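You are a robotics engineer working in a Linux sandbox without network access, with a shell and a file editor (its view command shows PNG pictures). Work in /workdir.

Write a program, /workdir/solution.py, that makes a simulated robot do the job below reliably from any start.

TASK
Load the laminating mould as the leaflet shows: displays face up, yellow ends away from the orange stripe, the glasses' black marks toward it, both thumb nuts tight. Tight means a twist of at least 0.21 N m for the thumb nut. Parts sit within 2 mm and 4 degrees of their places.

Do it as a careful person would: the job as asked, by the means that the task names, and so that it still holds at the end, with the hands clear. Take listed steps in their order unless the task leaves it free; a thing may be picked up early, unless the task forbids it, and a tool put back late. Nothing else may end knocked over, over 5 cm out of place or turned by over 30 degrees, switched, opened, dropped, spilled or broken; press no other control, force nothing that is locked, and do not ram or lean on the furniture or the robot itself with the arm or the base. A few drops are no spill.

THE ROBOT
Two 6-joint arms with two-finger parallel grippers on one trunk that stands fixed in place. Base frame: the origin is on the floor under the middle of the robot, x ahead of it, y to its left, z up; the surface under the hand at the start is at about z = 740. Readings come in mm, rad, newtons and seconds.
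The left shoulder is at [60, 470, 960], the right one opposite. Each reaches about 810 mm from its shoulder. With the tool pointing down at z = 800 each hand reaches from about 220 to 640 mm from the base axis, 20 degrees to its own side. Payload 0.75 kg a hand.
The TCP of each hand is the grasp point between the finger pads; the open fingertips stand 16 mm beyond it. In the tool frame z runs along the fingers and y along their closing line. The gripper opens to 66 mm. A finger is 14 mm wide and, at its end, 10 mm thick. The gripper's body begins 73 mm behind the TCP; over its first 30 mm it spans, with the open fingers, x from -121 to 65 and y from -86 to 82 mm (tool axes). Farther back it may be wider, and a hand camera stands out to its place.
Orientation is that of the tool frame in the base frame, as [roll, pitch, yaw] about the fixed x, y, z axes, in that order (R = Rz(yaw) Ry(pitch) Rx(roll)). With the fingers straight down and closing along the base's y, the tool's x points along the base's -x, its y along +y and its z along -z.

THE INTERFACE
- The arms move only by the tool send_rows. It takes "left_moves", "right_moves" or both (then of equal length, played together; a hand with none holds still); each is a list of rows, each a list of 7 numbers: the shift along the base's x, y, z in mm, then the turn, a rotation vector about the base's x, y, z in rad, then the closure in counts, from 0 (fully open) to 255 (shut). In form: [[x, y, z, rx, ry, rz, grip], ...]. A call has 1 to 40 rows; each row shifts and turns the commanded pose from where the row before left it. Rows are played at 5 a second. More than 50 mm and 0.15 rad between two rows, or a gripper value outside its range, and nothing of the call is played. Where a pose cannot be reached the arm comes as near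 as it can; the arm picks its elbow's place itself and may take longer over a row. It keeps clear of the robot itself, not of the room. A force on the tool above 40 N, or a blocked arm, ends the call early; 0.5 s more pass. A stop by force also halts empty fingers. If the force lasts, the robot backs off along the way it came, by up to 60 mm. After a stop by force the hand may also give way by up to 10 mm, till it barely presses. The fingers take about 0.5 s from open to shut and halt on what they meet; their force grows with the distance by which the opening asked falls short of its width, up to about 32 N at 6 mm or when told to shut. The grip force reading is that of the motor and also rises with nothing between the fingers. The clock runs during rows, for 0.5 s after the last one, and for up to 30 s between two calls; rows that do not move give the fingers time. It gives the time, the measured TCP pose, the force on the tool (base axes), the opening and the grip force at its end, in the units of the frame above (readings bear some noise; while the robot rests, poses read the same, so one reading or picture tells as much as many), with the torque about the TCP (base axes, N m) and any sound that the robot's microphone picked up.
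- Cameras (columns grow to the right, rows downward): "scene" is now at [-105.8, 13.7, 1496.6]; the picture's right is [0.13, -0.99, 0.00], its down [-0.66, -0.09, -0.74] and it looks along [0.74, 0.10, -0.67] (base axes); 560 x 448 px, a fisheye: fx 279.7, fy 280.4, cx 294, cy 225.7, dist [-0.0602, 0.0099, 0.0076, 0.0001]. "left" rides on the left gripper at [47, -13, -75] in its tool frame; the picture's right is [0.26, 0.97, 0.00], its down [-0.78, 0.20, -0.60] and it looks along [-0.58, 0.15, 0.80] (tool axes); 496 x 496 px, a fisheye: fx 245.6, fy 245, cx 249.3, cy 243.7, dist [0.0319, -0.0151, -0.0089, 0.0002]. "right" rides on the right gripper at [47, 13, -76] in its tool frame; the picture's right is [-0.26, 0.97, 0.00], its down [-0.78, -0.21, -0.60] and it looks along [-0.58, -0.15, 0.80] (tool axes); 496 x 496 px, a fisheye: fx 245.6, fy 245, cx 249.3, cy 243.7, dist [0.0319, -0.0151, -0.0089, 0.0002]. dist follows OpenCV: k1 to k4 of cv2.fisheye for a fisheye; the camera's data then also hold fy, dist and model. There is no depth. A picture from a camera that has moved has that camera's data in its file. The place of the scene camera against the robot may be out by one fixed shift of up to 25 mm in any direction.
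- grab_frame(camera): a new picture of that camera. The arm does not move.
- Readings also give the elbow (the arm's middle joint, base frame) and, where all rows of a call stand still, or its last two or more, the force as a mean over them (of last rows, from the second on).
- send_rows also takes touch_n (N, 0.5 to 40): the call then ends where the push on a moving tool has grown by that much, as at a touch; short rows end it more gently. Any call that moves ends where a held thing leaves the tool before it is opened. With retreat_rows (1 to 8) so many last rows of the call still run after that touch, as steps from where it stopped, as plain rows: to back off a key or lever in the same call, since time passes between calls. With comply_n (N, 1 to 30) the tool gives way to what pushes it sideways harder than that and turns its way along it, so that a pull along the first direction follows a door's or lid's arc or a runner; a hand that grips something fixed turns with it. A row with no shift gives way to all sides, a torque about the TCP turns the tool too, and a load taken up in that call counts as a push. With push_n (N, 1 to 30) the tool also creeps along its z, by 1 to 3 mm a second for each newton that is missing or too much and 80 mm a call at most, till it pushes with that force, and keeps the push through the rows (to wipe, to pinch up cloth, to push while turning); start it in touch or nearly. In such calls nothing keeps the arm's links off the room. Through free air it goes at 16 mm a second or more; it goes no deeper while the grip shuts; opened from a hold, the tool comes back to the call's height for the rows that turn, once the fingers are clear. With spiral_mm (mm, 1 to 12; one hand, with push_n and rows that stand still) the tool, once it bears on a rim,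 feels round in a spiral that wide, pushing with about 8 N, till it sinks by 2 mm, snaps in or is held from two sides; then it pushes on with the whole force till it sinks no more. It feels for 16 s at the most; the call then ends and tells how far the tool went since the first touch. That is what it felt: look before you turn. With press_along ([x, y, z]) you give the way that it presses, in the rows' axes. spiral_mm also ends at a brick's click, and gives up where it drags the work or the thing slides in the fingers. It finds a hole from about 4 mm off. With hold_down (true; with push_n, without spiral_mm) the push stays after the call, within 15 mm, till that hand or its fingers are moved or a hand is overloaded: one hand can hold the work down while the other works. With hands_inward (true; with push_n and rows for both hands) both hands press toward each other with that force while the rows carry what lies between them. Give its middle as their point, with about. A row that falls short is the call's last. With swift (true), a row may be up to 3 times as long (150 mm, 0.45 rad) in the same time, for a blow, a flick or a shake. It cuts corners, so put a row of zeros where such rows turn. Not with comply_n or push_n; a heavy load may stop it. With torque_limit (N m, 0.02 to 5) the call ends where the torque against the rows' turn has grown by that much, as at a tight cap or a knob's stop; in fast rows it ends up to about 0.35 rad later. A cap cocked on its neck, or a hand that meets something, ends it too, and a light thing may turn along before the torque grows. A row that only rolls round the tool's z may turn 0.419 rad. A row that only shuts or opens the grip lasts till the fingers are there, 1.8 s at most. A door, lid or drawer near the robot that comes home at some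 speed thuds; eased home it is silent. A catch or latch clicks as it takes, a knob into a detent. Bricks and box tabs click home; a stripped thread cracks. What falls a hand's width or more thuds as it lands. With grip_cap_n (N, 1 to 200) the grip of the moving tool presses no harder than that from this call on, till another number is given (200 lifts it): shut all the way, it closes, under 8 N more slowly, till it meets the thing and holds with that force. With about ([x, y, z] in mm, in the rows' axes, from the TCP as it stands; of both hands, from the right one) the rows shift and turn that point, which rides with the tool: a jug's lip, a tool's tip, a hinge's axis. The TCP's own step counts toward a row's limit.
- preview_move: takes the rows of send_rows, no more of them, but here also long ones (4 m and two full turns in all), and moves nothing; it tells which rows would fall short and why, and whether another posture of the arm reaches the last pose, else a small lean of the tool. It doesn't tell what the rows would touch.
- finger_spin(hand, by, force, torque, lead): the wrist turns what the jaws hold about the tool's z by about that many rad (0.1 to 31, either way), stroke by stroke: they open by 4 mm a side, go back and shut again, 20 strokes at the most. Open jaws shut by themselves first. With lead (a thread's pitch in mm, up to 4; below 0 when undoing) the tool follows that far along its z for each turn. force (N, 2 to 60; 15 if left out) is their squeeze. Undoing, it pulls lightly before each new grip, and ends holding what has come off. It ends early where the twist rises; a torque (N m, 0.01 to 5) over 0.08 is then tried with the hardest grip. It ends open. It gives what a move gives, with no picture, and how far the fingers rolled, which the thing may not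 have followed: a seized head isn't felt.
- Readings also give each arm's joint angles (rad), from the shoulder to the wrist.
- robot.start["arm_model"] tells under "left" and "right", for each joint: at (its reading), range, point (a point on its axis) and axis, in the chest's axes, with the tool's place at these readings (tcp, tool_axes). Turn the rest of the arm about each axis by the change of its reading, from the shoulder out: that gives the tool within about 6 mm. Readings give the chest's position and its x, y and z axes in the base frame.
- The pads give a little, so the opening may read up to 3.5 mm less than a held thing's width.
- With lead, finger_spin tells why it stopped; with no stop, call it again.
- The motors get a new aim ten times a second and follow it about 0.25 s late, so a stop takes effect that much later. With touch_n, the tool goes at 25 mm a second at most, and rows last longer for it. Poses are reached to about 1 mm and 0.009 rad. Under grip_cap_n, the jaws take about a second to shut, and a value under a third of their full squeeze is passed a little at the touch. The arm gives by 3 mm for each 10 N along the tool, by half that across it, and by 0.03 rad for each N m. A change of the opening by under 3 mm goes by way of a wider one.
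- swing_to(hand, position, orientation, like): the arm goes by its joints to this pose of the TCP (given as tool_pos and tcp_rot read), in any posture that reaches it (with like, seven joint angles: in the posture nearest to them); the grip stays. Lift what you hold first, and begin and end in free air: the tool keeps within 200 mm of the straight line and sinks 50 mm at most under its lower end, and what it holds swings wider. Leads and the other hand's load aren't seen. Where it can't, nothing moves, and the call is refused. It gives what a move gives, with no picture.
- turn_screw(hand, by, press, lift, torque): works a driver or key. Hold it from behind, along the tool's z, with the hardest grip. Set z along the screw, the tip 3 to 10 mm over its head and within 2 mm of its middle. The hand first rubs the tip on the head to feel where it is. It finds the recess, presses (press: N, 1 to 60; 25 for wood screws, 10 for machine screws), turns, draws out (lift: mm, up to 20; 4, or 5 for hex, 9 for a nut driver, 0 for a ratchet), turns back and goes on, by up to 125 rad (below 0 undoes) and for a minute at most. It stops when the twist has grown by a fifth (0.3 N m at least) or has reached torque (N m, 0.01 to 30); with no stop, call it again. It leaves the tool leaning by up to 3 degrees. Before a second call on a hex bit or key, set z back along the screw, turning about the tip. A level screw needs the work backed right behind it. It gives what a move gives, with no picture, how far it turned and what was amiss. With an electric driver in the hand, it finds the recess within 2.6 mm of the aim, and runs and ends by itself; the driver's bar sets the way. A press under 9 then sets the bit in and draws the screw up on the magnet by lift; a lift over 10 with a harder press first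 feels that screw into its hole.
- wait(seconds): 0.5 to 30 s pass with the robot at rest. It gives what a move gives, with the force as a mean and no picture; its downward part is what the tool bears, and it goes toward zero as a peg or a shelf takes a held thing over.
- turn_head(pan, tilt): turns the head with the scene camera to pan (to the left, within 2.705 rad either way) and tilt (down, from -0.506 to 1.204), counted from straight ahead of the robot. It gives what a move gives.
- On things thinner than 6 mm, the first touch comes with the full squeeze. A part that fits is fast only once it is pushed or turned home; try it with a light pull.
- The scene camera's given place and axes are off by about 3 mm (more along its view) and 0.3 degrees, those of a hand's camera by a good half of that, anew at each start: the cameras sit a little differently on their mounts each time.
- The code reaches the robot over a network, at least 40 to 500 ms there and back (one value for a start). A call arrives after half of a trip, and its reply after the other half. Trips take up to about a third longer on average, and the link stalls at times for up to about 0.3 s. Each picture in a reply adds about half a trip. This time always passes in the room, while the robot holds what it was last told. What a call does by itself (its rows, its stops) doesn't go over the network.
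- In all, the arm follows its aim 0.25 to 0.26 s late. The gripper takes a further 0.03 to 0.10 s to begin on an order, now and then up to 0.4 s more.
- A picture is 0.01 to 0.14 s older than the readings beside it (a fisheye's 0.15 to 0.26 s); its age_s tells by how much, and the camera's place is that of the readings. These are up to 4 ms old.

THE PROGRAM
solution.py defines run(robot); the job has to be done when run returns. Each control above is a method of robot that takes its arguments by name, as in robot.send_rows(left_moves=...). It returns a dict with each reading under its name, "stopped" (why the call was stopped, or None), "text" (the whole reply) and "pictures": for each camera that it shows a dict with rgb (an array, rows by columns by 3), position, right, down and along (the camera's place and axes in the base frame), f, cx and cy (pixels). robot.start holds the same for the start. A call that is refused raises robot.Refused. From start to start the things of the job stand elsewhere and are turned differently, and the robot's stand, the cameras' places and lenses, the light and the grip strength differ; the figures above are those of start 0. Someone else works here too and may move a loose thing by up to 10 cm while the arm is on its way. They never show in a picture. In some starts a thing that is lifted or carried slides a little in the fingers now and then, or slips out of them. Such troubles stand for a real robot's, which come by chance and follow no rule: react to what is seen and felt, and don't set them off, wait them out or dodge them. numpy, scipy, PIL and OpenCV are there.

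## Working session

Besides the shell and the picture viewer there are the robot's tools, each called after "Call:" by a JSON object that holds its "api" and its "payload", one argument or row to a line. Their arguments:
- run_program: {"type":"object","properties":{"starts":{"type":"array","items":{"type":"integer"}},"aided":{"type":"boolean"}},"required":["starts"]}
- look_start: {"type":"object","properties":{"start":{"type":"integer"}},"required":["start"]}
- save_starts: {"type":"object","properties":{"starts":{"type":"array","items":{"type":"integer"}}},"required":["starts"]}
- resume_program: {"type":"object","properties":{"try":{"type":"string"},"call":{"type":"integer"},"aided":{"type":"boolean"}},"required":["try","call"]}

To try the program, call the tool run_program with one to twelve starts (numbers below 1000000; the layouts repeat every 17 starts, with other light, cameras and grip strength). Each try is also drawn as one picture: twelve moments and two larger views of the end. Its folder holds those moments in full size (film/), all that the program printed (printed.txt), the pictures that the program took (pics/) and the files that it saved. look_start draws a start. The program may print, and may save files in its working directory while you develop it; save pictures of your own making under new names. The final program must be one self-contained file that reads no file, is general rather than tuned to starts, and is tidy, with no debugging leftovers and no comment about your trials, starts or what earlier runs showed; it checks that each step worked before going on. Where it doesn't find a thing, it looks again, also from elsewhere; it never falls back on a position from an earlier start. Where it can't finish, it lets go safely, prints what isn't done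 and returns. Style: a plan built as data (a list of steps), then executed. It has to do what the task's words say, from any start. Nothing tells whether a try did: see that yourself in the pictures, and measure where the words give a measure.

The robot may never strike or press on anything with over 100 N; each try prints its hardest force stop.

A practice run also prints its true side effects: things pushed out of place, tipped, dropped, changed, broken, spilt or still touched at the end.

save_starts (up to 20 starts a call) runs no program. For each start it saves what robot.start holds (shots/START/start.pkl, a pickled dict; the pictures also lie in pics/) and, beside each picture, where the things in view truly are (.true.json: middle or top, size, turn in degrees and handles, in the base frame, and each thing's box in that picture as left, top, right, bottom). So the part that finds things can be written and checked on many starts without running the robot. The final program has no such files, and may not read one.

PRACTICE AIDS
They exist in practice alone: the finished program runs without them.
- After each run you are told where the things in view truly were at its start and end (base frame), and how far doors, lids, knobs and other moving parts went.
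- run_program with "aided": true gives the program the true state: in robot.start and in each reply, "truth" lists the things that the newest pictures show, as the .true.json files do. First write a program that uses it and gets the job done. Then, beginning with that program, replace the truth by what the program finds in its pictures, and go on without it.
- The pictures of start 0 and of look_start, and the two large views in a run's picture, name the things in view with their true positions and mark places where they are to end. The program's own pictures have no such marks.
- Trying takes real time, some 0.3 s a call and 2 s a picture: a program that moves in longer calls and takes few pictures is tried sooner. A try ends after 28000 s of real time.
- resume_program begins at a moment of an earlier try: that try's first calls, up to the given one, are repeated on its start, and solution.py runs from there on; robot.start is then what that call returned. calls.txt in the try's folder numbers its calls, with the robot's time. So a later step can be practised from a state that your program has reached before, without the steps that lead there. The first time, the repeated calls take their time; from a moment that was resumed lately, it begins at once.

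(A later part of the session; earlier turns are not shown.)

```bash
cd /workdir && cat src/40_linkage.py src/45_belief.py src/50_arm.py
```

```text
# ---------------------------------------------------------------- the arms' geometry

def turns(axis, angles):
    """Rotation matrices about one base axis, for an array of angles."""
    i, j = (axis + 1) % 3, (axis + 2) % 3
    R = np.zeros(np.shape(angles) + (3, 3))
    R[..., axis, axis] = 1
    R[..., i, i] = R[..., j, j] = np.cos(angles)
    R[..., j, i] = np.sin(angles)
    R[..., i, j] = -R[..., j, i]
    return R


def poses(R, p):
    T = np.zeros(np.shape(R)[:-2] + (4, 4))
    T[..., :3, :3], T[..., :3, 3], T[..., 3, 3] = R, p, 1
    return T


class Linkage:
    """Waist, shoulder, elbow and a wrist whose three axes meet. Works on arrays of postures."""

    def __init__(self, model, chest):
        self.used = [i for i, (low, high) in enumerate(model["range"]) if high > low]
        self.low, self.high = np.array(model["range"])[self.used].T
        _, shoulder, elbow, _, wrist, _ = np.array(model["point"])[self.used]
        self.shoulder = shoulder + chest
        self.upper, self.fore, self.hand = norm(elbow - shoulder), norm(wrist - elbow), norm(model["tcp"] - wrist)
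        self.signs = np.where([1, 0, 0, 1, 0, 1], -np.sign(model["axis"][0][2]), 1)
        q = self.angles(model["at"])
        heading = rot((0, 0, q[0])) @ (elbow - shoulder)
        self.crook = np.arctan2(heading[0], heading[2]) - q[1]

    def angles(self, readings):
        """The readings, counted alike for both arms."""
        return np.array(readings)[self.used] * self.signs

    def chain(self, q):
        """The tool's pose, and a point on each joint's axis with that axis."""
        q = np.moveaxis(q, -1, 0)
        waist = turns(2, -q[0])
        fore = waist @ turns(1, q[1] + q[2])
        rolled = fore @ turns(2, -q[3])
        R = rolled @ turns(1, q[4]) @ turns(2, -q[5])
        elbow = self.shoulder + self.upper * (waist @ turns(1, q[1] + self.crook))[..., 2]
        wrist = elbow + self.fore * fore[..., 2]
        shoulder = np.broadcast_to(self.shoulder, wrist.shape)
        points = np.stack([shoulder, shoulder, elbow, wrist, wrist, wrist], -2)
        axes = np.stack([-waist[..., 2], waist[..., 1], waist[..., 1], -fore[..., 2], rolled[..., 1], -R[..., 2]], -2)
        return poses(R, wrist + self.hand * R[..., 2]), points, axes

    def tool(self, q):
        return self.chain(q)[0]

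    def jacobian(self, q):
        """How the tool is nudged, in its own frame, by each joint."""
        T, points, axes = self.chain(q)
        return np.r_[T[:3, :3].T @ np.cross(axes, T[:3, 3] - points).T, T[:3, :3].T @ axes.T]

    def weight(self, q):
        """Roughly the torque (N m) of the arm's own weight on each joint."""
        T, points, axes = self.chain(q)
        shoulder, elbow, wrist = points[..., 1, :], points[..., 2, :], points[..., 3, :]
        masses = ((2, (shoulder + elbow) / 2, 0.8), (3, (elbow + wrist) / 2, 0.7), (6, wrist + 90 * T[..., :3, 2], 0.8))
        torque = np.zeros(np.shape(q))
        for joints, centre, kg in masses:
            moment = np.cross(centre[..., None, :] - points, [0, 0, -0.00981 * kg])
            torque[..., :joints] += (moment * axes).sum(-1)[..., :joints]
        return torque

    def solve(self, T):
        """Joint angles for tool poses, with the elbow up and the wrist bent down."""
        d = T[..., :3, 3] - self.hand * T[..., :3, 2] - self.shoulder
        span = norm(d)
        bend = np.arccos(np.clip((span ** 2 - self.upper ** 2 - self.fore ** 2) / (2 * self.upper * self.fore), -1, 1))
        lift = np.arctan2(self.fore * np.sin(bend), self.upper + self.fore * np.cos(bend))
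        upper = np.arctan2(norm(d[..., :2]), d[..., 2]) - lift
        waist = -np.arctan2(d[..., 1], d[..., 0])
        W = np.swapaxes(turns(2, -waist) @ turns(1, upper + bend), -1, -2) @ T[..., :3, :3]
        return np.stack([waist, upper - self.crook, bend + self.crook, -np.arctan2(W[..., 1, 2], W[..., 0, 2]),
                         np.arccos(np.clip(W[..., 2, 2], -1, 1)), -np.arctan2(W[..., 2, 1], -W[..., 2, 0])], -1)

    def room(self, q):
        """How far (rad) a posture stays from the joints' ends, the straight elbow and the straight wrist."""
        low = np.maximum(self.low + 0.03, [-2, -2, self.crook + 0.15, -2.2, 0.2, -4])
        high = np.minimum(self.high - [0.03, 0.012, 0.3, 0.03, 0.05, 0.03], [2, 4, 4, 2.2, 4, 4])
        return np.minimum(q - low, high - q).min(-1)

# ---------------------------------------------------------------- what is known, and how well

class Belief:
    """One Gaussian over the errors of the arms and cameras and the poses of the things."""

    def __init__(self):
        self.cov = np.zeros((0, 0))
        self.members = []

    def enrol(self, member, cov):
        member.slot = np.arange(len(cov)) + len(self.cov)
        self.cov = np.pad(self.cov, (0, len(cov)))
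        self.members.append(member)
        self.reset(member.slot, cov)

    def reset(self, slot, cov):
        self.cov[slot] = self.cov[:, slot] = 0
        self.loosen(slot, cov)

    def loosen(self, slot, cov):
        self.cov[np.ix_(slot, slot)] += cov

    def step(self, frame, local, slot=None):
        """A frame within a frame. Each is a pose, and how the errors nudge it."""
        J = adjoint(inv(local)) @ frame[1]
        if slot is not None:
            J[:, slot] += np.eye(6)
        return frame[0] @ local, J

    def base(self):
        return np.eye(4), np.zeros((6, len(self.cov)))

    def relative(self, outer, inner):
        """The pose of one frame in another, how the errors nudge it, and its covariance."""
        (A, Ja), (B, Jb) = outer(), inner()
        T = inv(A) @ B
        H = Jb - adjoint(inv(T)) @ Ja
        return T, H, H @ self.cov @ H.T + spread(0.02, 0.005)

    def learn(self, outer, inner, T, info, noise):
        """Takes in a fit: T is the pose found under this belief widened by noise, info what the picture added."""
        now, H, cov = self.relative(outer, inner)
        T = now @ nudge(cov @ np.linalg.solve(cov + noise, between(now, T)))
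        for _ in range(3):
            now, H, cov = self.relative(outer, inner)
            change = self.cov @ H.T @ np.linalg.solve(cov, between(now, T))
            for member in self.members:
                member.correct(change[member.slot])
        link = self.cov @ H.T
        self.cov -= link @ np.linalg.solve(np.eye(6) + info @ (cov + noise), info) @ link.T
        self.cov = (self.cov + self.cov.T) / 2

    def measure(self, outer, inner, T, cov):
        """Takes in that one frame stands at T in the other, give or take cov."""
        now, _, prior = self.relative(outer, inner)
        found = now @ nudge(prior @ np.linalg.solve(prior + cov, between(now, T)))
        self.learn(outer, inner, found, np.linalg.inv(cov), 0)


class Thing:
    """A thing on the table. Its pose is kept in the frame of what carries it: the table, the mould or a hand."""

    def __init__(self, belief, kind, T, cov):
        self.belief, self.kind, self.shape = belief, kind, kind.shape
        self.carrier, self.local = None, T
        self.under = []         # the sheets that lie on it
        self.ends = 0.0         # how sure it is which end is which
        belief.enrol(self, cov)

    def correct(self, d):
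        self.local = self.local @ nudge(d)

    def frame(self):
        return self.belief.step(self.carrier.frame() if self.carrier else self.belief.base(), self.local, self.slot)

    @property
    def T(self):
        return self.carrier.T @ self.local if self.carrier else self.local

    def hand_to(self, carrier):
        self.local, H, _ = self.belief.relative(carrier.frame if carrier else self.belief.base, self.frame)
        self.carrier, cov = carrier, self.belief.cov
        cov[self.slot] = H @ cov
        cov[:, self.slot] = cov @ H.T

    def turn(self, by):
        """Takes the thing's frame to be turned by that much against what it was."""
        self.local, A, cov = self.local @ by, adjoint(inv(by)), self.belief.cov
        cov[self.slot] = A @ cov[self.slot]
        cov[:, self.slot] = cov[:, self.slot] @ A.T

    def loosen(self, mm, degrees):
        self.belief.loosen(self.slot, spread(mm, degrees))

    def put(self, local, mm, degrees):
        self.local = local
        self.belief.reset(self.slot, spread(mm, degrees))

# ---------------------------------------------------------------- driving an arm

class Servo:
    """Learns how far the command has to lead the joints, for their sag and their friction."""

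    def __init__(self, linkage, q):
        self.linkage = linkage
        self.sag = -np.array([0, 3.2, 3.0, 12.0, 10.0, 0]) / 1000
        self.band = np.array([5.3, 12.5, 6.2, 2.6, 2.3, 5.3]) / 1000
        self.aim = self.command(q, 0)
        self.cov = np.diag(np.r_[np.zeros(6), 0.3 * self.sag, 0.2 * self.band + 0.0005] ** 2)
        self.doubt(4.0)

    def doubt(self, mm):
        self.cov[:6, :6] += spread(mm, mm / 7)

    def command(self, q, ways):
        """The pose to ask for, so that the joints get to q, each moving its way (-1, 0 or 1)."""
        c = np.clip(q + self.sag * self.linkage.weight(q) + self.band * ways, self.linkage.low, self.linkage.high - 0.004)
        return self.linkage.tool(c)

    def learn(self, aim, q, ways):
        """Compares the joints with the command that led them there."""
        weight, c = self.linkage.weight(q), self.linkage.solve(aim)
        axes = np.eye(6)
        axes[:3, :3] = aim[:3, :3].T
        joints = np.linalg.solve(self.linkage.jacobian(c), axes)
        H = np.c_[-joints, np.diag(weight), np.diag(ways)]
        miss = c - q - self.sag * weight - self.band * ways
        noise = np.diag(np.where(ways == 0, self.band + 0.001, 0.0013) ** 2) + joints @ spread(0.6, 0.14) @ joints.T
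        if miss @ np.linalg.solve(H @ self.cov @ H.T + noise, miss) > 20:
            self.doubt(3.0)
        gain = self.cov @ H.T @ np.linalg.inv(H @ self.cov @ H.T + noise)
        self.cov -= gain @ H @ self.cov
        d = gain @ miss
        self.aim = pose(self.aim[:3, :3] @ rot(d[3:6]), self.aim[:3, 3] + d[:3])
        self.sag, self.band = self.sag + d[6:12], np.maximum(self.band + d[12:], 0.001)


class Arm:
    """One arm with its hand and camera. Poses are true ones, postures are readings."""

    PLAY = np.diag((np.array([0.8, 0.8, 1.0, 1.5, 1.5, 1.5]) / 1000) ** 2)

    def __init__(self, robot, hand, belief):
        self.robot, self.hand, self.belief = robot, hand, belief
        start = robot.start
        self.linkage = Linkage(start["arm_model"][hand], np.round(np.array(start["chest position"]), -1))
        self.read(start)
        self.servo = Servo(self.linkage, self.q)
        self.grip, self.load = 0, None
        side = np.sign(self.linkage.shoulder[1])
        self.parked = self.linkage.solve(pose(rot((0, 0, 0.5 * side)) @ DOWN, self.linkage.shoulder + [210, 130 * side, 60]))
        self.lens = View(start["pictures"][hand])
        self.eye = inv(self.linkage.tool(self.q)) @ self.lens.T
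        # The errors: each joint's offset, its play just now, its give under the arm's weight; the camera's mount.
        self.error = np.zeros((3, 6))
        deviations = np.r_[[0.02, 0.02, 0.02, 0.04, 0.04, 0.04], np.zeros(6), [0, 0.001, 0.001, 0.01, 0.01, 0], [1.8, 1.8, 2.5], [0.005] * 3]
        belief.enrol(self, np.diag(deviations ** 2))
        belief.reset(self.slot[6:12], self.PLAY)
        self.find_fingers(self.lens)
        mask_gripper(self.lens, self.eye, OPEN)

    def correct(self, d):
        self.error += d[:18].reshape(3, 6)
        self.eye = self.eye @ nudge(d[18:])

    def read(self, reply):
        self.q = self.linkage.angles(reply[self.hand + "_joint angles"])
        self.gap = reply[self.hand + "_finger_gap"]
        self.reply = reply

    def bias(self, q):
        return self.error[0] + self.error[2] * self.linkage.weight(q)

    def pose_at(self, q):
        return self.linkage.tool(q + self.bias(q))

    def solve(self, T):
        q = self.linkage.solve(T)
        return q - self.bias(q)

    def frame(self, earlier=None):
        """The tool's frame now, or in an earlier posture."""
        q, play = (self.q, 1) if earlier is None or earlier is self.q else (earlier, 0)
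        q = q + self.bias(q) + play * self.error[1]
        J, joints = np.zeros((6, len(self.belief.cov))), self.linkage.jacobian(q)
        J[:, self.slot[:18]] = np.c_[joints, play * joints, joints * self.linkage.weight(q)]
        return self.linkage.tool(q), J

    def camera(self, earlier=None):
        return self.belief.step(self.frame(earlier), self.eye, self.slot[18:])

    @property
    def T(self):
        return self.frame()[0]

    def load_points(self):
        """The outside of what the hand holds, in the tool frame."""
        return apply(self.load.local, skin(self.load.shape)) if self.load else None

    def find_fingers(self, view):
        """Learns how the camera sits on the hand from the fingers in its picture."""
        T, _, cov = self.belief.relative(self.camera, self.frame)
        found = fit(view, finger_lines(self.gap), T, cov + spread(0.3, 0.3))
        if found and found.share > 0.3:
            self.belief.learn(self.camera, self.frame, found.T, found.info, spread(0.3, 0.3))

    def picture(self):
        view = View(self.robot.grab_frame(camera=self.hand)["pictures"][self.hand], functools.partial(self.camera, self.q))
        mask_gripper(view, self.eye, self.gap)
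        return view

    def send(self, aims, grips, **options):
        """Plays commanded poses. Tells whether all of them were played."""
        rows = []
        for aim, grip in zip(aims, grips):
            step = np.r_[aim[:3, 3] - self.servo.aim[:3, 3], rotvec(aim[:3, :3] @ self.servo.aim[:3, :3].T)]
            parts = int(max(norm(step[:3]) / 49, norm(step[3:]) / 0.148)) + 1
            rows += [[*(step / parts).tolist(), int(grip)]] * parts
            self.servo.aim, self.grip = aim, grip
        for first in range(0, len(rows), 40):
            self.take(self.robot.send_rows(**{self.hand + "_moves": rows[first:first + 40]}, **options))
            if self.reply["stopped"] or "out of reach" in self.reply["text"]:
                self.lose_aim()
                return False
        return True

    def take(self, reply):
        before = self.q
        self.read(reply)
        moved = np.flatnonzero(np.abs(self.q - before) > 0.002)
        self.error[1, moved] = 0
        self.belief.reset(self.slot[6 + moved], self.PLAY[np.ix_(moved, moved)])
        self.servo.doubt(min(1.0, 0.1 + 1.5 * np.abs(self.q - before).max()))

    def lose_aim(self):
        self.servo.aim = self.linkage.tool(self.q)
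        self.servo.doubt(6.0)

    def follow(self, path, pace, free=True):
        """Moves through the postures, at pace mm a row at the most and gently at both ends."""
        path = np.vstack([self.q, path])
        tools = self.linkage.tool(path)
        steps = np.maximum(norm(np.diff(tools[:, :3, 3], axis=0)), 330 * norm(np.diff(tools[:, :3, :3], axis=0)).max(1))
        run = np.r_[0, np.cumsum(steps + 1e-6)]
        marks, stride = [0.0], 0.0
        while marks[-1] < run[-1]:
            stride = min(pace, 2.2 * stride + 6, 0.6 * (run[-1] - marks[-1]) + 1.5)
            marks.append(marks[-1] + stride)
        path = np.array([np.interp(marks, run, joint) for joint in path.T]).T
        recent = path[1:] - path[np.maximum(np.arange(len(path) - 1) - 2, 0)]
        ahead = path[np.minimum(np.arange(1, len(path)) + 2, len(path) - 1)] - path[:-1]
        ways = np.where(np.abs(ahead) > 0.004, np.sign(ahead), np.sign(recent) * (np.abs(recent) > 0.0012))
        aims = list(self.servo.command(path[1:], ways))
        lead = aims[-1]
        aims += [lead, self.servo.command(path[-1], 0)] if free else [lead]
        before = self.q
        played = self.send(aims, [self.grip] * len(aims))
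        if played and free:
            self.servo.learn(lead, self.q, ways[-1] * (np.abs(self.q - before) > 0.001))
        return played

    def line(self, T):
        """Postures along the straight way to a pose."""
        start = self.pose_at(self.q)
        d = between(start, T)
        count = int(max(norm(d[:3]) / 5, norm(d[3:]) / 0.03)) + 1
        return self.solve(np.array([start @ nudge(d * (k + 1) / count) for k in range(count)]))

    def settle(self, T, within=0.8, tries=3):
        """Brings the tool to a pose close by. Gives how far off it stays (mm, a turn counted at 60 mm)."""
        for attempt in range(tries + 1):
            d = between(self.T, T)
            off = np.hypot(norm(d[:3]), 60 * norm(d[3:]))
            if off < within or attempt == tries:
                return off
            self.follow(self.line(T) - self.error[1], 12)

    def jaws(self, gap, rows=2, **options):
        grip = round(255 * (1 - np.clip(gap / OPEN, 0, 1)))
        self.send([self.servo.aim] * rows, [grip] * rows, **options)


class Head:
    """The scene camera, whose place is out by one shift."""

    def __init__(self, robot, belief):
        self.robot, self.belief, self.error = robot, belief, np.zeros(6)
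        belief.enrol(self, spread(13, 0.3))

    def correct(self, d):
        self.error += d

    def camera(self, T):
        J = np.zeros((6, len(self.belief.cov)))
        J[:, self.slot] = np.eye(6)
        J[:3, self.slot[:3]] = T[:3, :3].T
        return shift(*self.error[:3]) @ T @ pose(rot(self.error[3:])), J

    def picture(self, pan, tilt):
        self.robot.turn_head(pan=pan, tilt=tilt)
        self.robot.wait(seconds=0.5)
        view = View(self.robot.grab_frame(camera="scene")["pictures"]["scene"])
        view.camera = functools.partial(self.camera, view.T)
        return view
```

```bash
cd /workdir && cat src/55_ground.py src/60_bench.py src/62_guess.py src/65_stock.py
```

```text
# ---------------------------------------------------------------- room to move

def along_edges(corners, step):
    """Points on the lines between all corners of a convex body, one for each cell of that size."""
    pairs = np.array(list(itertools.combinations(corners, 2)))
    t = np.linspace(0, 1, 2 + int(2 * norm(pairs[:, 0] - pairs[:, 1]).max() / step))[:, None]
    points = np.r_[corners, (pairs[:, :1] + t * (pairs[:, 1:] - pairs[:, :1])).reshape(-1, 3)]
    return points[np.unique(np.floor(points / step), axis=0, return_index=True)[1]]


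@functools.cache
def skin(shape):
    """Points on the underside of a shape."""
    low, high = shape.corners.min(0), shape.corners.max(0)
    grid = lattice(*(np.linspace(a + 0.3, b - 0.3, int((b - a) / 6) + 2) for a, b in zip(low[:2], high[:2])), (0,))
    columns = grid[:, None] + np.outer(np.arange(0, high[2]), [0, 0, 1])
    inside = shape.depth(columns.reshape(-1, 3) + [0, 0, 0.05]).reshape(len(grid), -1) > 0
    return columns[np.arange(len(grid)), inside.argmax(1)][inside.any(1)]


def lattice(*axes):
    return np.array(list(itertools.product(*axes)), float)


TIP = 16.5
FINGERTIP = lattice(np.linspace(-7, 7, 5), np.linspace(0, 10, 4), (TIP, 10, 3))
FINGER = np.vstack([along_edges(part, 8.0) for part in FINGER_PARTS])
FINGER = np.r_[FINGER[FINGER[:, 2] < 0], lattice((-7, 0, 7), (0, 5, 10), (-4, -11))]
BODY = lattice(np.linspace(-121, 65, 12), np.linspace(-86, 86, 11), (-73, -103))


def both_fingers(points, gap):
    return np.r_[on_finger(points, 1, gap), on_finger(points, -1, gap)]


class Ground:
    """A map of the things' heights, one cell to a millimetre."""

    CORNER, SIZE = np.array([50, -850]), (900, 1700)

    def __init__(self, things):
        self.maps = {0: np.full(self.SIZE, TABLE, np.float32)}
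        for thing in things:
            self.paint(thing.shape, thing.T)

    def paint(self, shape, T):
        for solid in shape.solids:
            corners = apply(T, solid.points)[:, :2] - self.CORNER
            low, high = np.maximum(corners.min(0).astype(int), 0), np.minimum(corners.max(0).astype(int) + 2, self.SIZE)
            if (high <= low).any():
                continue
            inside = np.zeros(high - low, np.uint8)
            cv2.fillConvexPoly(inside, cv2.convexHull(np.rint((corners - low)[:, ::-1]).astype(np.int32)), 1)
            i, j = np.nonzero(inside)
            planes = solid.planes * [1, 1, 1, -1] @ inv(T)
            planes = planes[planes[:, 2] > 0.3]
            z = (-(np.c_[i, j] + low + self.CORNER) @ planes[:, :2].T - planes[:, 3]) / planes[:, 2]
            np.maximum.at(self.maps[0], (i + low[0], j + low[1]), z.min(1, initial=apply(T, solid.points)[:, 2].max()))

    def height(self, points, grow=0):
        """The greatest height within grow mm of each point."""
        if grow not in self.maps:
            self.maps[grow] = cv2.dilate(self.maps[0], cv2.getStructuringElement(cv2.MORPH_ELLIPSE, (2 * grow + 1,) * 2))
        i, j = (np.clip(points[..., k] + (0.5 - self.CORNER[k]), 0, self.SIZE[k] - 1).astype(np.int32) for k in (0, 1))
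        return self.maps[grow][i, j]

    def over(self, T, points, grow):
        """For each pose, how high the points that ride on it stay over the ground."""
        T = T.astype(np.float32)
        placed = points.astype(np.float32) @ np.swapaxes(T[..., :3, :3], -1, -2) + T[..., None, :3, 3]
        return (placed[..., 2] - self.height(placed, grow)).min(-1)

    def over_hand(self, T, gap, grow=2):
        """The same for the hand without its fingertips."""
        return np.minimum(self.over(T, both_fingers(FINGER, gap), grow + 1), self.over(T, BODY, 12) - 4)

    def over_all(self, T, gap, load=None, grow=12):
        points = both_fingers(FINGERTIP, gap)
        if load is not None:
            points = np.r_[points, load]
        return np.minimum(self.over(T, points, grow), self.over_hand(T, gap, grow - 1))

# ---------------------------------------------------------------- the bench: arms, things, looking and travelling

class Trouble(Exception):
    """A step did not go as meant."""


def sight_noise(T):
    """What a picture cannot be trusted with, for a thing at T in the camera's frame."""
    way, far = unit(inv(T)[:3, 3]), norm(T[:3, 3])
    noise = spread(0.05 + 0.0012 * far, 0.15)
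    noise[:3, :3] += np.outer(way, way) * (0.004 * far) ** 2
    return noise


class Bench:
    """What the robot knows of its table, and its ways of looking and of getting about."""

    def __init__(self, robot):
        self.robot, self.belief = robot, Belief()
        self.arms = [Arm(robot, hand, self.belief) for hand in HANDS]
        self.head = Head(robot, self.belief)
        self.things, self.mould = [], None
        self.random = np.random.default_rng(0)

    def add(self, kind, T, cov):
        self.things.append(Thing(self.belief, kind, T, cov))
        return self.things[-1]

    def all(self, *kinds):
        return [thing for thing in self.things if thing.kind in kinds]

    def ground(self, *without):
        return Ground([t for t in self.things if t not in without and t.carrier not in self.arms])

    def blockers(self, view, T, shape, but=None, through=()):
        """What may hide a shape at T in the camera's frame. Things in through do so even from just behind it."""
        camera, centre = inv(view.camera()[0]), apply(T, shape.centre)
        found = []
        for thing in self.things:
            place = camera @ thing.T
            other = apply(place, thing.shape.centre)
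            apart = np.arccos(np.clip(unit(centre) @ unit(other), -1, 1))
            if thing is not but and apart < 1.2 * (shape.radius / norm(centre) + thing.shape.radius / norm(other)):
                found.append((thing.shape, place, *((2.0, 0.2) if thing in through else (-0.2, 0))))
        return found

    def sight(self, view, thing, least=0.5):
        """Fits a thing to a picture and, if the fit is good, learns from it. Gives the fit and whether it was good."""
        T, _, cov = self.belief.relative(view.camera, thing.frame)
        noise = sight_noise(T) + spread(3, 1) * (thing.kind is BOARD)
        blockers = self.blockers(view, T, thing.shape, thing, thing.under)
        found = fit(view, thing.shape, T, cov + noise, blockers)
        good = bool(found) and found.share > least and found.support > 60 and found.cost < 30
        if found:
            note('  fit', thing.kind.name, 'share', found.share, 'sup', int(found.support), 'cost', found.cost, between(T, found.T) * [1, 1, 1, 57, 57, 57], '' if good else 'BAD')
        if good:
            self.belief.learn(view.camera, thing.frame, found.T, found.info, noise)
        if good and thing.kind.mark:
            thing.ends = 0.7 * thing.ends + facing(view, thing.kind, found.T, blockers)
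            if thing.ends < -0.5 and thing.kind in SHEETS:
                thing.turn(HALF_TURN)
                thing.ends *= -1
        return found, good

    def travel(self, arm, goal, margin=20):
        """Moves to a posture, no higher than it takes to pass over everything. The other arm makes way first."""
        for other in self.arms:
            if other is not arm and goal is not arm.parked and np.abs(other.q - other.parked).max() > 0.1:
                self.travel(other, other.parked)
        path = arm.q + (goal - arm.q) * np.linspace(0, 1, 60)[:, None]
        tools = arm.pose_at(path)
        room = self.ground().over_all(tools, arm.gap, arm.load_points())
        run = np.r_[0, np.cumsum(norm(np.diff(tools[:, :3, 3], axis=0)) + 100 * norm(np.diff(tools[:, :3, :3], axis=0)).max(1))]
        wanted = np.minimum(margin, np.maximum(np.minimum(room[0] + run / 2, room[-1] + (run[-1] - run) / 2), 8))
        lift = np.maximum(np.maximum(wanted - room, 0) - 0.5 * np.abs(run[:, None] - run), 0).max(1)
        tools = np.concatenate([shift(z=h) @ T[None] for T, h in [(tools[0], lift[0] / 2), *zip(tools, lift), (tools[-1], lift[-1] / 2)]])
        path = np.vstack([arm.solve(tools), goal])
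        return arm.follow(path, 30 if arm.load else 45)

    def outlooks(self, arm, centres, near, far, count=3000):
        """Random postures from which the hand's camera has one of the points in the free part of its picture."""
        draw, centres = self.random.uniform, self.random.choice(centres, count)
        heading = np.arctan2(*(centres - arm.linkage.shoulder).T[1::-1]) + draw(-1.2, 1.2, count)
        R = turns(2, heading) @ turns(1, draw(-0.9, 0.3, count)) @ DOWN @ turns(2, draw(-np.pi, np.pi, count))
        ways = unit(np.c_[draw(-0.5, 0.35, count), draw(-0.4, 0.4, count), np.ones(count)])
        offsets = arm.eye[:3, 3] + ways * draw(near, far, count)[:, None]
        q = arm.solve(poses(R, centres - np.einsum("nij,nj->ni", R, offsets)))
        q = q[arm.linkage.room(q) > 0.02]
        return q[self.ground().over_all(arm.pose_at(q), arm.gap, arm.load_points()) > 25]

    def prospects(self, arm, q, points):
        """For each posture and point: whether the picture would show it, how steeply and from how far."""
        cameras = arm.pose_at(q) @ arm.eye
        sights = points - cameras[:, None, :3, 3]
        return arm.lens.shows(arm.lens.project(sights @ cameras[:, :3, :3])), -unit(sights)[..., 2], norm(sights)

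    def view_of(self, arm, points, near, far, earlier=()):
        """Takes a picture of the points from a posture that is not far away and differs from the earlier ones."""
        q = self.outlooks(arm, points.mean(0)[None], near, far)
        if not len(q):
            raise Trouble("no place to look from")
        shown, steep, distance = self.prospects(arm, q, points)
        score = (shown * steep * np.sqrt(near / distance)).mean(1) - 0.03 * norm((q - arm.q) * [2, 2, 2, 1, 1, 0.6])
        for other in earlier:
            score -= 0.4 * np.exp(-norm((q - other) * [2, 2, 2, 1.5, 1.5, 0.7]) ** 2)
        self.travel(arm, q[score.argmax()])
        return arm.picture()

    def survey(self, low, high):
        """Takes pictures with the hands' cameras, till they show each place between two corners twice."""
        cells = lattice(np.arange(low[0], high[0], 25), np.arange(low[1], high[1], 25), (TABLE + 10,))
        cells = cells[Ground(self.all(BOARD)).height(cells, 12) <= TABLE]
        wanting, views = np.full(len(cells), 2.0), []
        for arm in sorted(self.arms, key=lambda a: -norm(a.q - a.parked)):
            side = cells[:, 1] * np.sign(arm.linkage.shoulder[1]) > -30
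            if not side.any():
                continue
            q = self.outlooks(arm, cells[side], 220, 330)
            shown, steep, distance = self.prospects(arm, q, cells)
            worth = shown * np.clip((steep - 0.6) / 0.2, 0, 1) * np.clip((420 - distance) / 120, 0, 1)
            chosen = []
            while len(chosen) < 9:
                gain = np.minimum(worth, wanting)[:, side].sum(1)
                if gain.max() < 6:
                    break
                chosen.append(q[gain.argmax()])
                wanting = np.maximum(wanting - worth[gain.argmax()], 0)
                worth[norm(q - chosen[-1]) < 0.4] = 0
            while chosen:
                self.travel(arm, chosen.pop(np.argmin([norm(goal - arm.q) for goal in chosen])))
                views.append(arm.picture())
                self.sight(views[-1], self.mould)
        return views

# ---------------------------------------------------------------- telling from several pictures what lies where

def lying(kind, mm, degrees):
    """Covariance of a thing that lies at an uncertain place: sheets may lie on others, the rest stands on the table."""
    z, tilt = (6, 5) if kind in SHEETS else (0.2, 0.1)
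    return spread([mm, mm, z], [tilt, tilt, degrees])


def askew(kind, A, B):
    """How far (mm) the outline of a thing moves between two poses, whichever way round it lies."""
    d = between(A, B)
    period = kind.turned[1] - kind.turned[0] if kind is not BOARD else 2 * np.pi
    turn = (yaw_of(B) - yaw_of(A) + period / 2) % period - period / 2
    return norm(d[:2]) + abs(turn) * min(kind.shape.radius, 70)


def rivals(kind):
    """The kinds whose edges may be taken for those of this one."""
    return SHEETS if kind in SHEETS else (kind,)


def best_views(views, points):
    worth = np.array([view.worth(points).mean() for view in views])
    return [views[i] for i in np.argsort(-worth)[:4] if worth[i] > 0.3 * worth.max()]


class Guess:
    """A place where a thing may lie, and how well the pictures bear that out."""

    def __init__(self, kind, T, views):
        self.kind, self.T, self.score = kind, T, 0.0
        self.views = best_views(views, apply(T, kind.shape.points[::len(kind.shape.points) // 40]))

    def weigh(self, bench):
        results = [self.tried(bench, self.T)]
        if self.kind.mark and 0.35 < results[0][0] < 0.7:
            results.append(self.tried(bench, self.T @ HALF_TURN))
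        self.score, self.T = max(results, key=lambda result: result[0])

    def tried(self, bench, place):
        kind, cov = self.kind, lying(self.kind, 5, 5)
        found = expected = ends = 0.0
        for view in self.views:
            T = inv(view.camera()[0]) @ place
            noise = sight_noise(T) + spread(0.7, 0.2)
            blockers = bench.blockers(view, T, kind.shape, through=bench.all(*rivals(kind)))
            f = fit(view, kind.shape, T, cov + noise, blockers)
            if f is None:
                continue
            found, expected = found + f.support, expected + f.length
            if f.share > 0.4 and f.support > 40:
                place = place @ nudge(cov @ np.linalg.solve(cov + noise, between(T, f.T)))
                cov = cov - cov @ np.linalg.solve(np.eye(6) + f.info @ (cov + noise), f.info) @ cov
                ends += facing(view, kind, f.T, blockers) if kind.mark else 0
            elif found < 0.3 * expected > 60:
                break
        return found / (expected + 90), place @ HALF_TURN if ends < 0 else place


def guesses(bench, views, kind, low, high):
    """The likeliest places for things of a kind, weighed."""
    places, found, known = [], [], [thing for thing in bench.things if thing.kind is not REST]
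    for score, T in sorted((c for view in views for c in candidates(view, kind, low, high, known)), key=lambda c: -c[0]):
        same = next((place for place in places if askew(kind, place[1], T) < 10), None)
        if same:
            same[0] += 0.3 * max(score - 0.33, 0)
        else:
            places.append([score, T])
    for _, T in sorted(places, key=lambda place: -place[0]):
        if len(found) < 2 * kind.count + 4 + 10 * bool(bench.all(*rivals(kind))) and all(askew(kind, guess.T, T) > (22 if guess.score > 0.5 else 10) for guess in found):
            found.append(Guess(kind, T, views))
            found[-1].weigh(bench)
    return found


def within(sheet, points, margin):
    """Which points lie over or under a sheet, grown by the margin."""
    return (np.abs(apply(inv(sheet.T), points)[:, :2]) < SHEET.max(0) + margin).all(1)


def overlapping(bench, sheet):
    """The other loose sheets that lie on a sheet or under it."""
    others = [other for other in bench.all(*SHEETS) if sheet.kind in SHEETS and other is not sheet and other.carrier is None]
    return [other for other in others if within(other, apply(sheet.T, sheet.shape.points), -0.5).any()]


def crossing(bench, views, sheet, other):
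    """How plainly the edges of a sheet show where they cross another; below 0 if they do not."""
    inside = within(other, apply(sheet.T, sheet.shape.points), -2)
    verdict = 0.0
    for view in best_views(views, apply(sheet.T, sheet.shape.points[inside])) if inside.any() else ():
        T = inv(view.camera()[0]) @ sheet.T
        found = refine(view, sheet.shape, T, T, spread(1.0, 0.3), bench.blockers(view, T, sheet.shape, sheet, [other, *sheet.under]))
        thirds = [b for b in bench.blockers(view, T, sheet.shape, sheet, sheet.under) if norm(b[1] - inv(view.camera()[0]) @ other.T).max() > 1e-6]
        e = Edges(view, sheet.shape, found.T if found else T, thirds)
        if inside[e.index].any():
            contrast = e.find(view, 1.5)[1]
            verdict += ((contrast ** 2 / (contrast ** 2 + 14.0 ** 2) - 0.4) * e.weight)[inside[e.index]].sum()
    return verdict


def stack(bench, views, sheet):
    """Tells for each sheet that overlaps this one which of the two lies on top."""
    for other in overlapping(bench, sheet):
        points = apply(sheet.T, sheet.shape.points)
        higher = apply(inv(other.T), points[within(other, points, 0)])[:, 2].mean() - (sheet.kind.height + other.kind.height) / 2
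        a, b = crossing(bench, views, sheet, other), crossing(bench, views, other, sheet)
        note('stack', sheet.kind.name, sheet.T[:2, 3].round(), other.kind.name, other.T[:2, 3].round(), a, b, higher)
        upper, lower = (sheet, other) if a - b + 4 * higher > 0 else (other, sheet)
        upper.under = [thing for thing in upper.under if thing is not lower]
        lower.under = [thing for thing in lower.under if thing is not upper] + [upper]


def discover(bench, views, kinds, low=LOW, high=HIGH):
    """Adds the things of these kinds that the pictures show and that are not yet known, the clearest first."""
    def wanted(kind):
        return len(bench.all(kind)) < kind.count

    open_guesses = [guess for kind in kinds if wanted(kind) for guess in guesses(bench, views, kind, low, high)]
    added = []
    while open_guesses:
        best = max(open_guesses, key=lambda guess: guess.score)
        note('best', best.kind.name, best.score, best.T[:3, 3], np.array([g.score for g in open_guesses if g.kind is best.kind]))
        if best.score < (0.57 if best.kind in SHEETS else 0.52 if added else 0.48):
            break
        thing = bench.add(best.kind, best.T, lying(best.kind, 3, 2))
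        thing.under = overlapping(bench, thing)
        for view in best.views:
            bench.sight(view, thing, 0.4)
        stack(bench, views, thing)
        added.append(thing)
        open_guesses = [guess for guess in open_guesses if guess is not best and wanted(guess.kind)]
        for guess in open_guesses:
            if norm(guess.T[:2, 3] - best.T[:2, 3]) < guess.kind.shape.radius + best.kind.shape.radius:
                guess.weigh(bench)
    return added + discover(bench, views, kinds, low, high) if added else []

# ---------------------------------------------------------------- taking stock of the table

def overview(bench, view, kind, low, high, turned=None):
    """Where a big thing lies in a picture of the head's camera, or None."""
    camera, fits = view.camera()[0], []
    for _, T in candidates(view, kind, low, high, TABLE, 3.5, 6, turned):
        wide = spread([25 if kind is BOARD else 6, 6, 12 if kind is BOARD else 1], [0.2, 0.2, 3])
        found = fit(view, kind.shape, inv(camera) @ T, wide)
        if found and found.share > 0.47 and found.support > 100:
            fits.append(found)
    if not fits:
        return None
    T = max(fits, key=lambda f: f.share * f.support ** 0.5).T
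    T = camera @ T @ (HALF_TURN if kind.mark and facing(view, kind, T) < 0 else np.eye(4))
    return flat(*T[:2, 3], TABLE, yaw_of(T))


def find_mould(bench):
    """Finds the mould and the leaflets with the head's camera."""
    for arm in bench.arms:
        bench.travel(arm, arm.parked)
    for pan, tilt in ((0, 0.8), (0.35, 0.85), (-0.35, 0.85), (0, 1.05), (0, 0.55)):
        view = bench.head.picture(pan, tilt)
        T = overview(bench, view, MOULD, LOW, HIGH)
        if T is not None:
            bench.mould = bench.add(MOULD, T, spread([20, 20, 0.1], [0.03, 0.03, 2]))
            bench.sight(view, bench.mould, 0.45)
            bench.board = overview(bench, view, BOARD, np.array([600.0, -600.0]), np.array([900.0, 600.0]), (-1.72, -1.42))
            return view
    raise Trouble("the mould is not to be seen")


def calibrate(bench, arm):
    """Shows the mould to a hand's camera from several sides, which tells the errors of the arm."""
    postures, views = [], []
    for _ in range(9):
        points = apply(bench.mould.T, lattice((-110, -40, 40, 110), (-75, 0, 75), (DECK,)))
        view = bench.view_of(arm, points, *((170, 290) if views else (260, 330)), postures)
        postures.append(arm.q)
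        if bench.sight(view, bench.mould)[1]:
            views.append(view)
        if len(views) == 5:
            return views
    raise Trouble(f"the {arm.hand} hand's camera does not find the mould")
```

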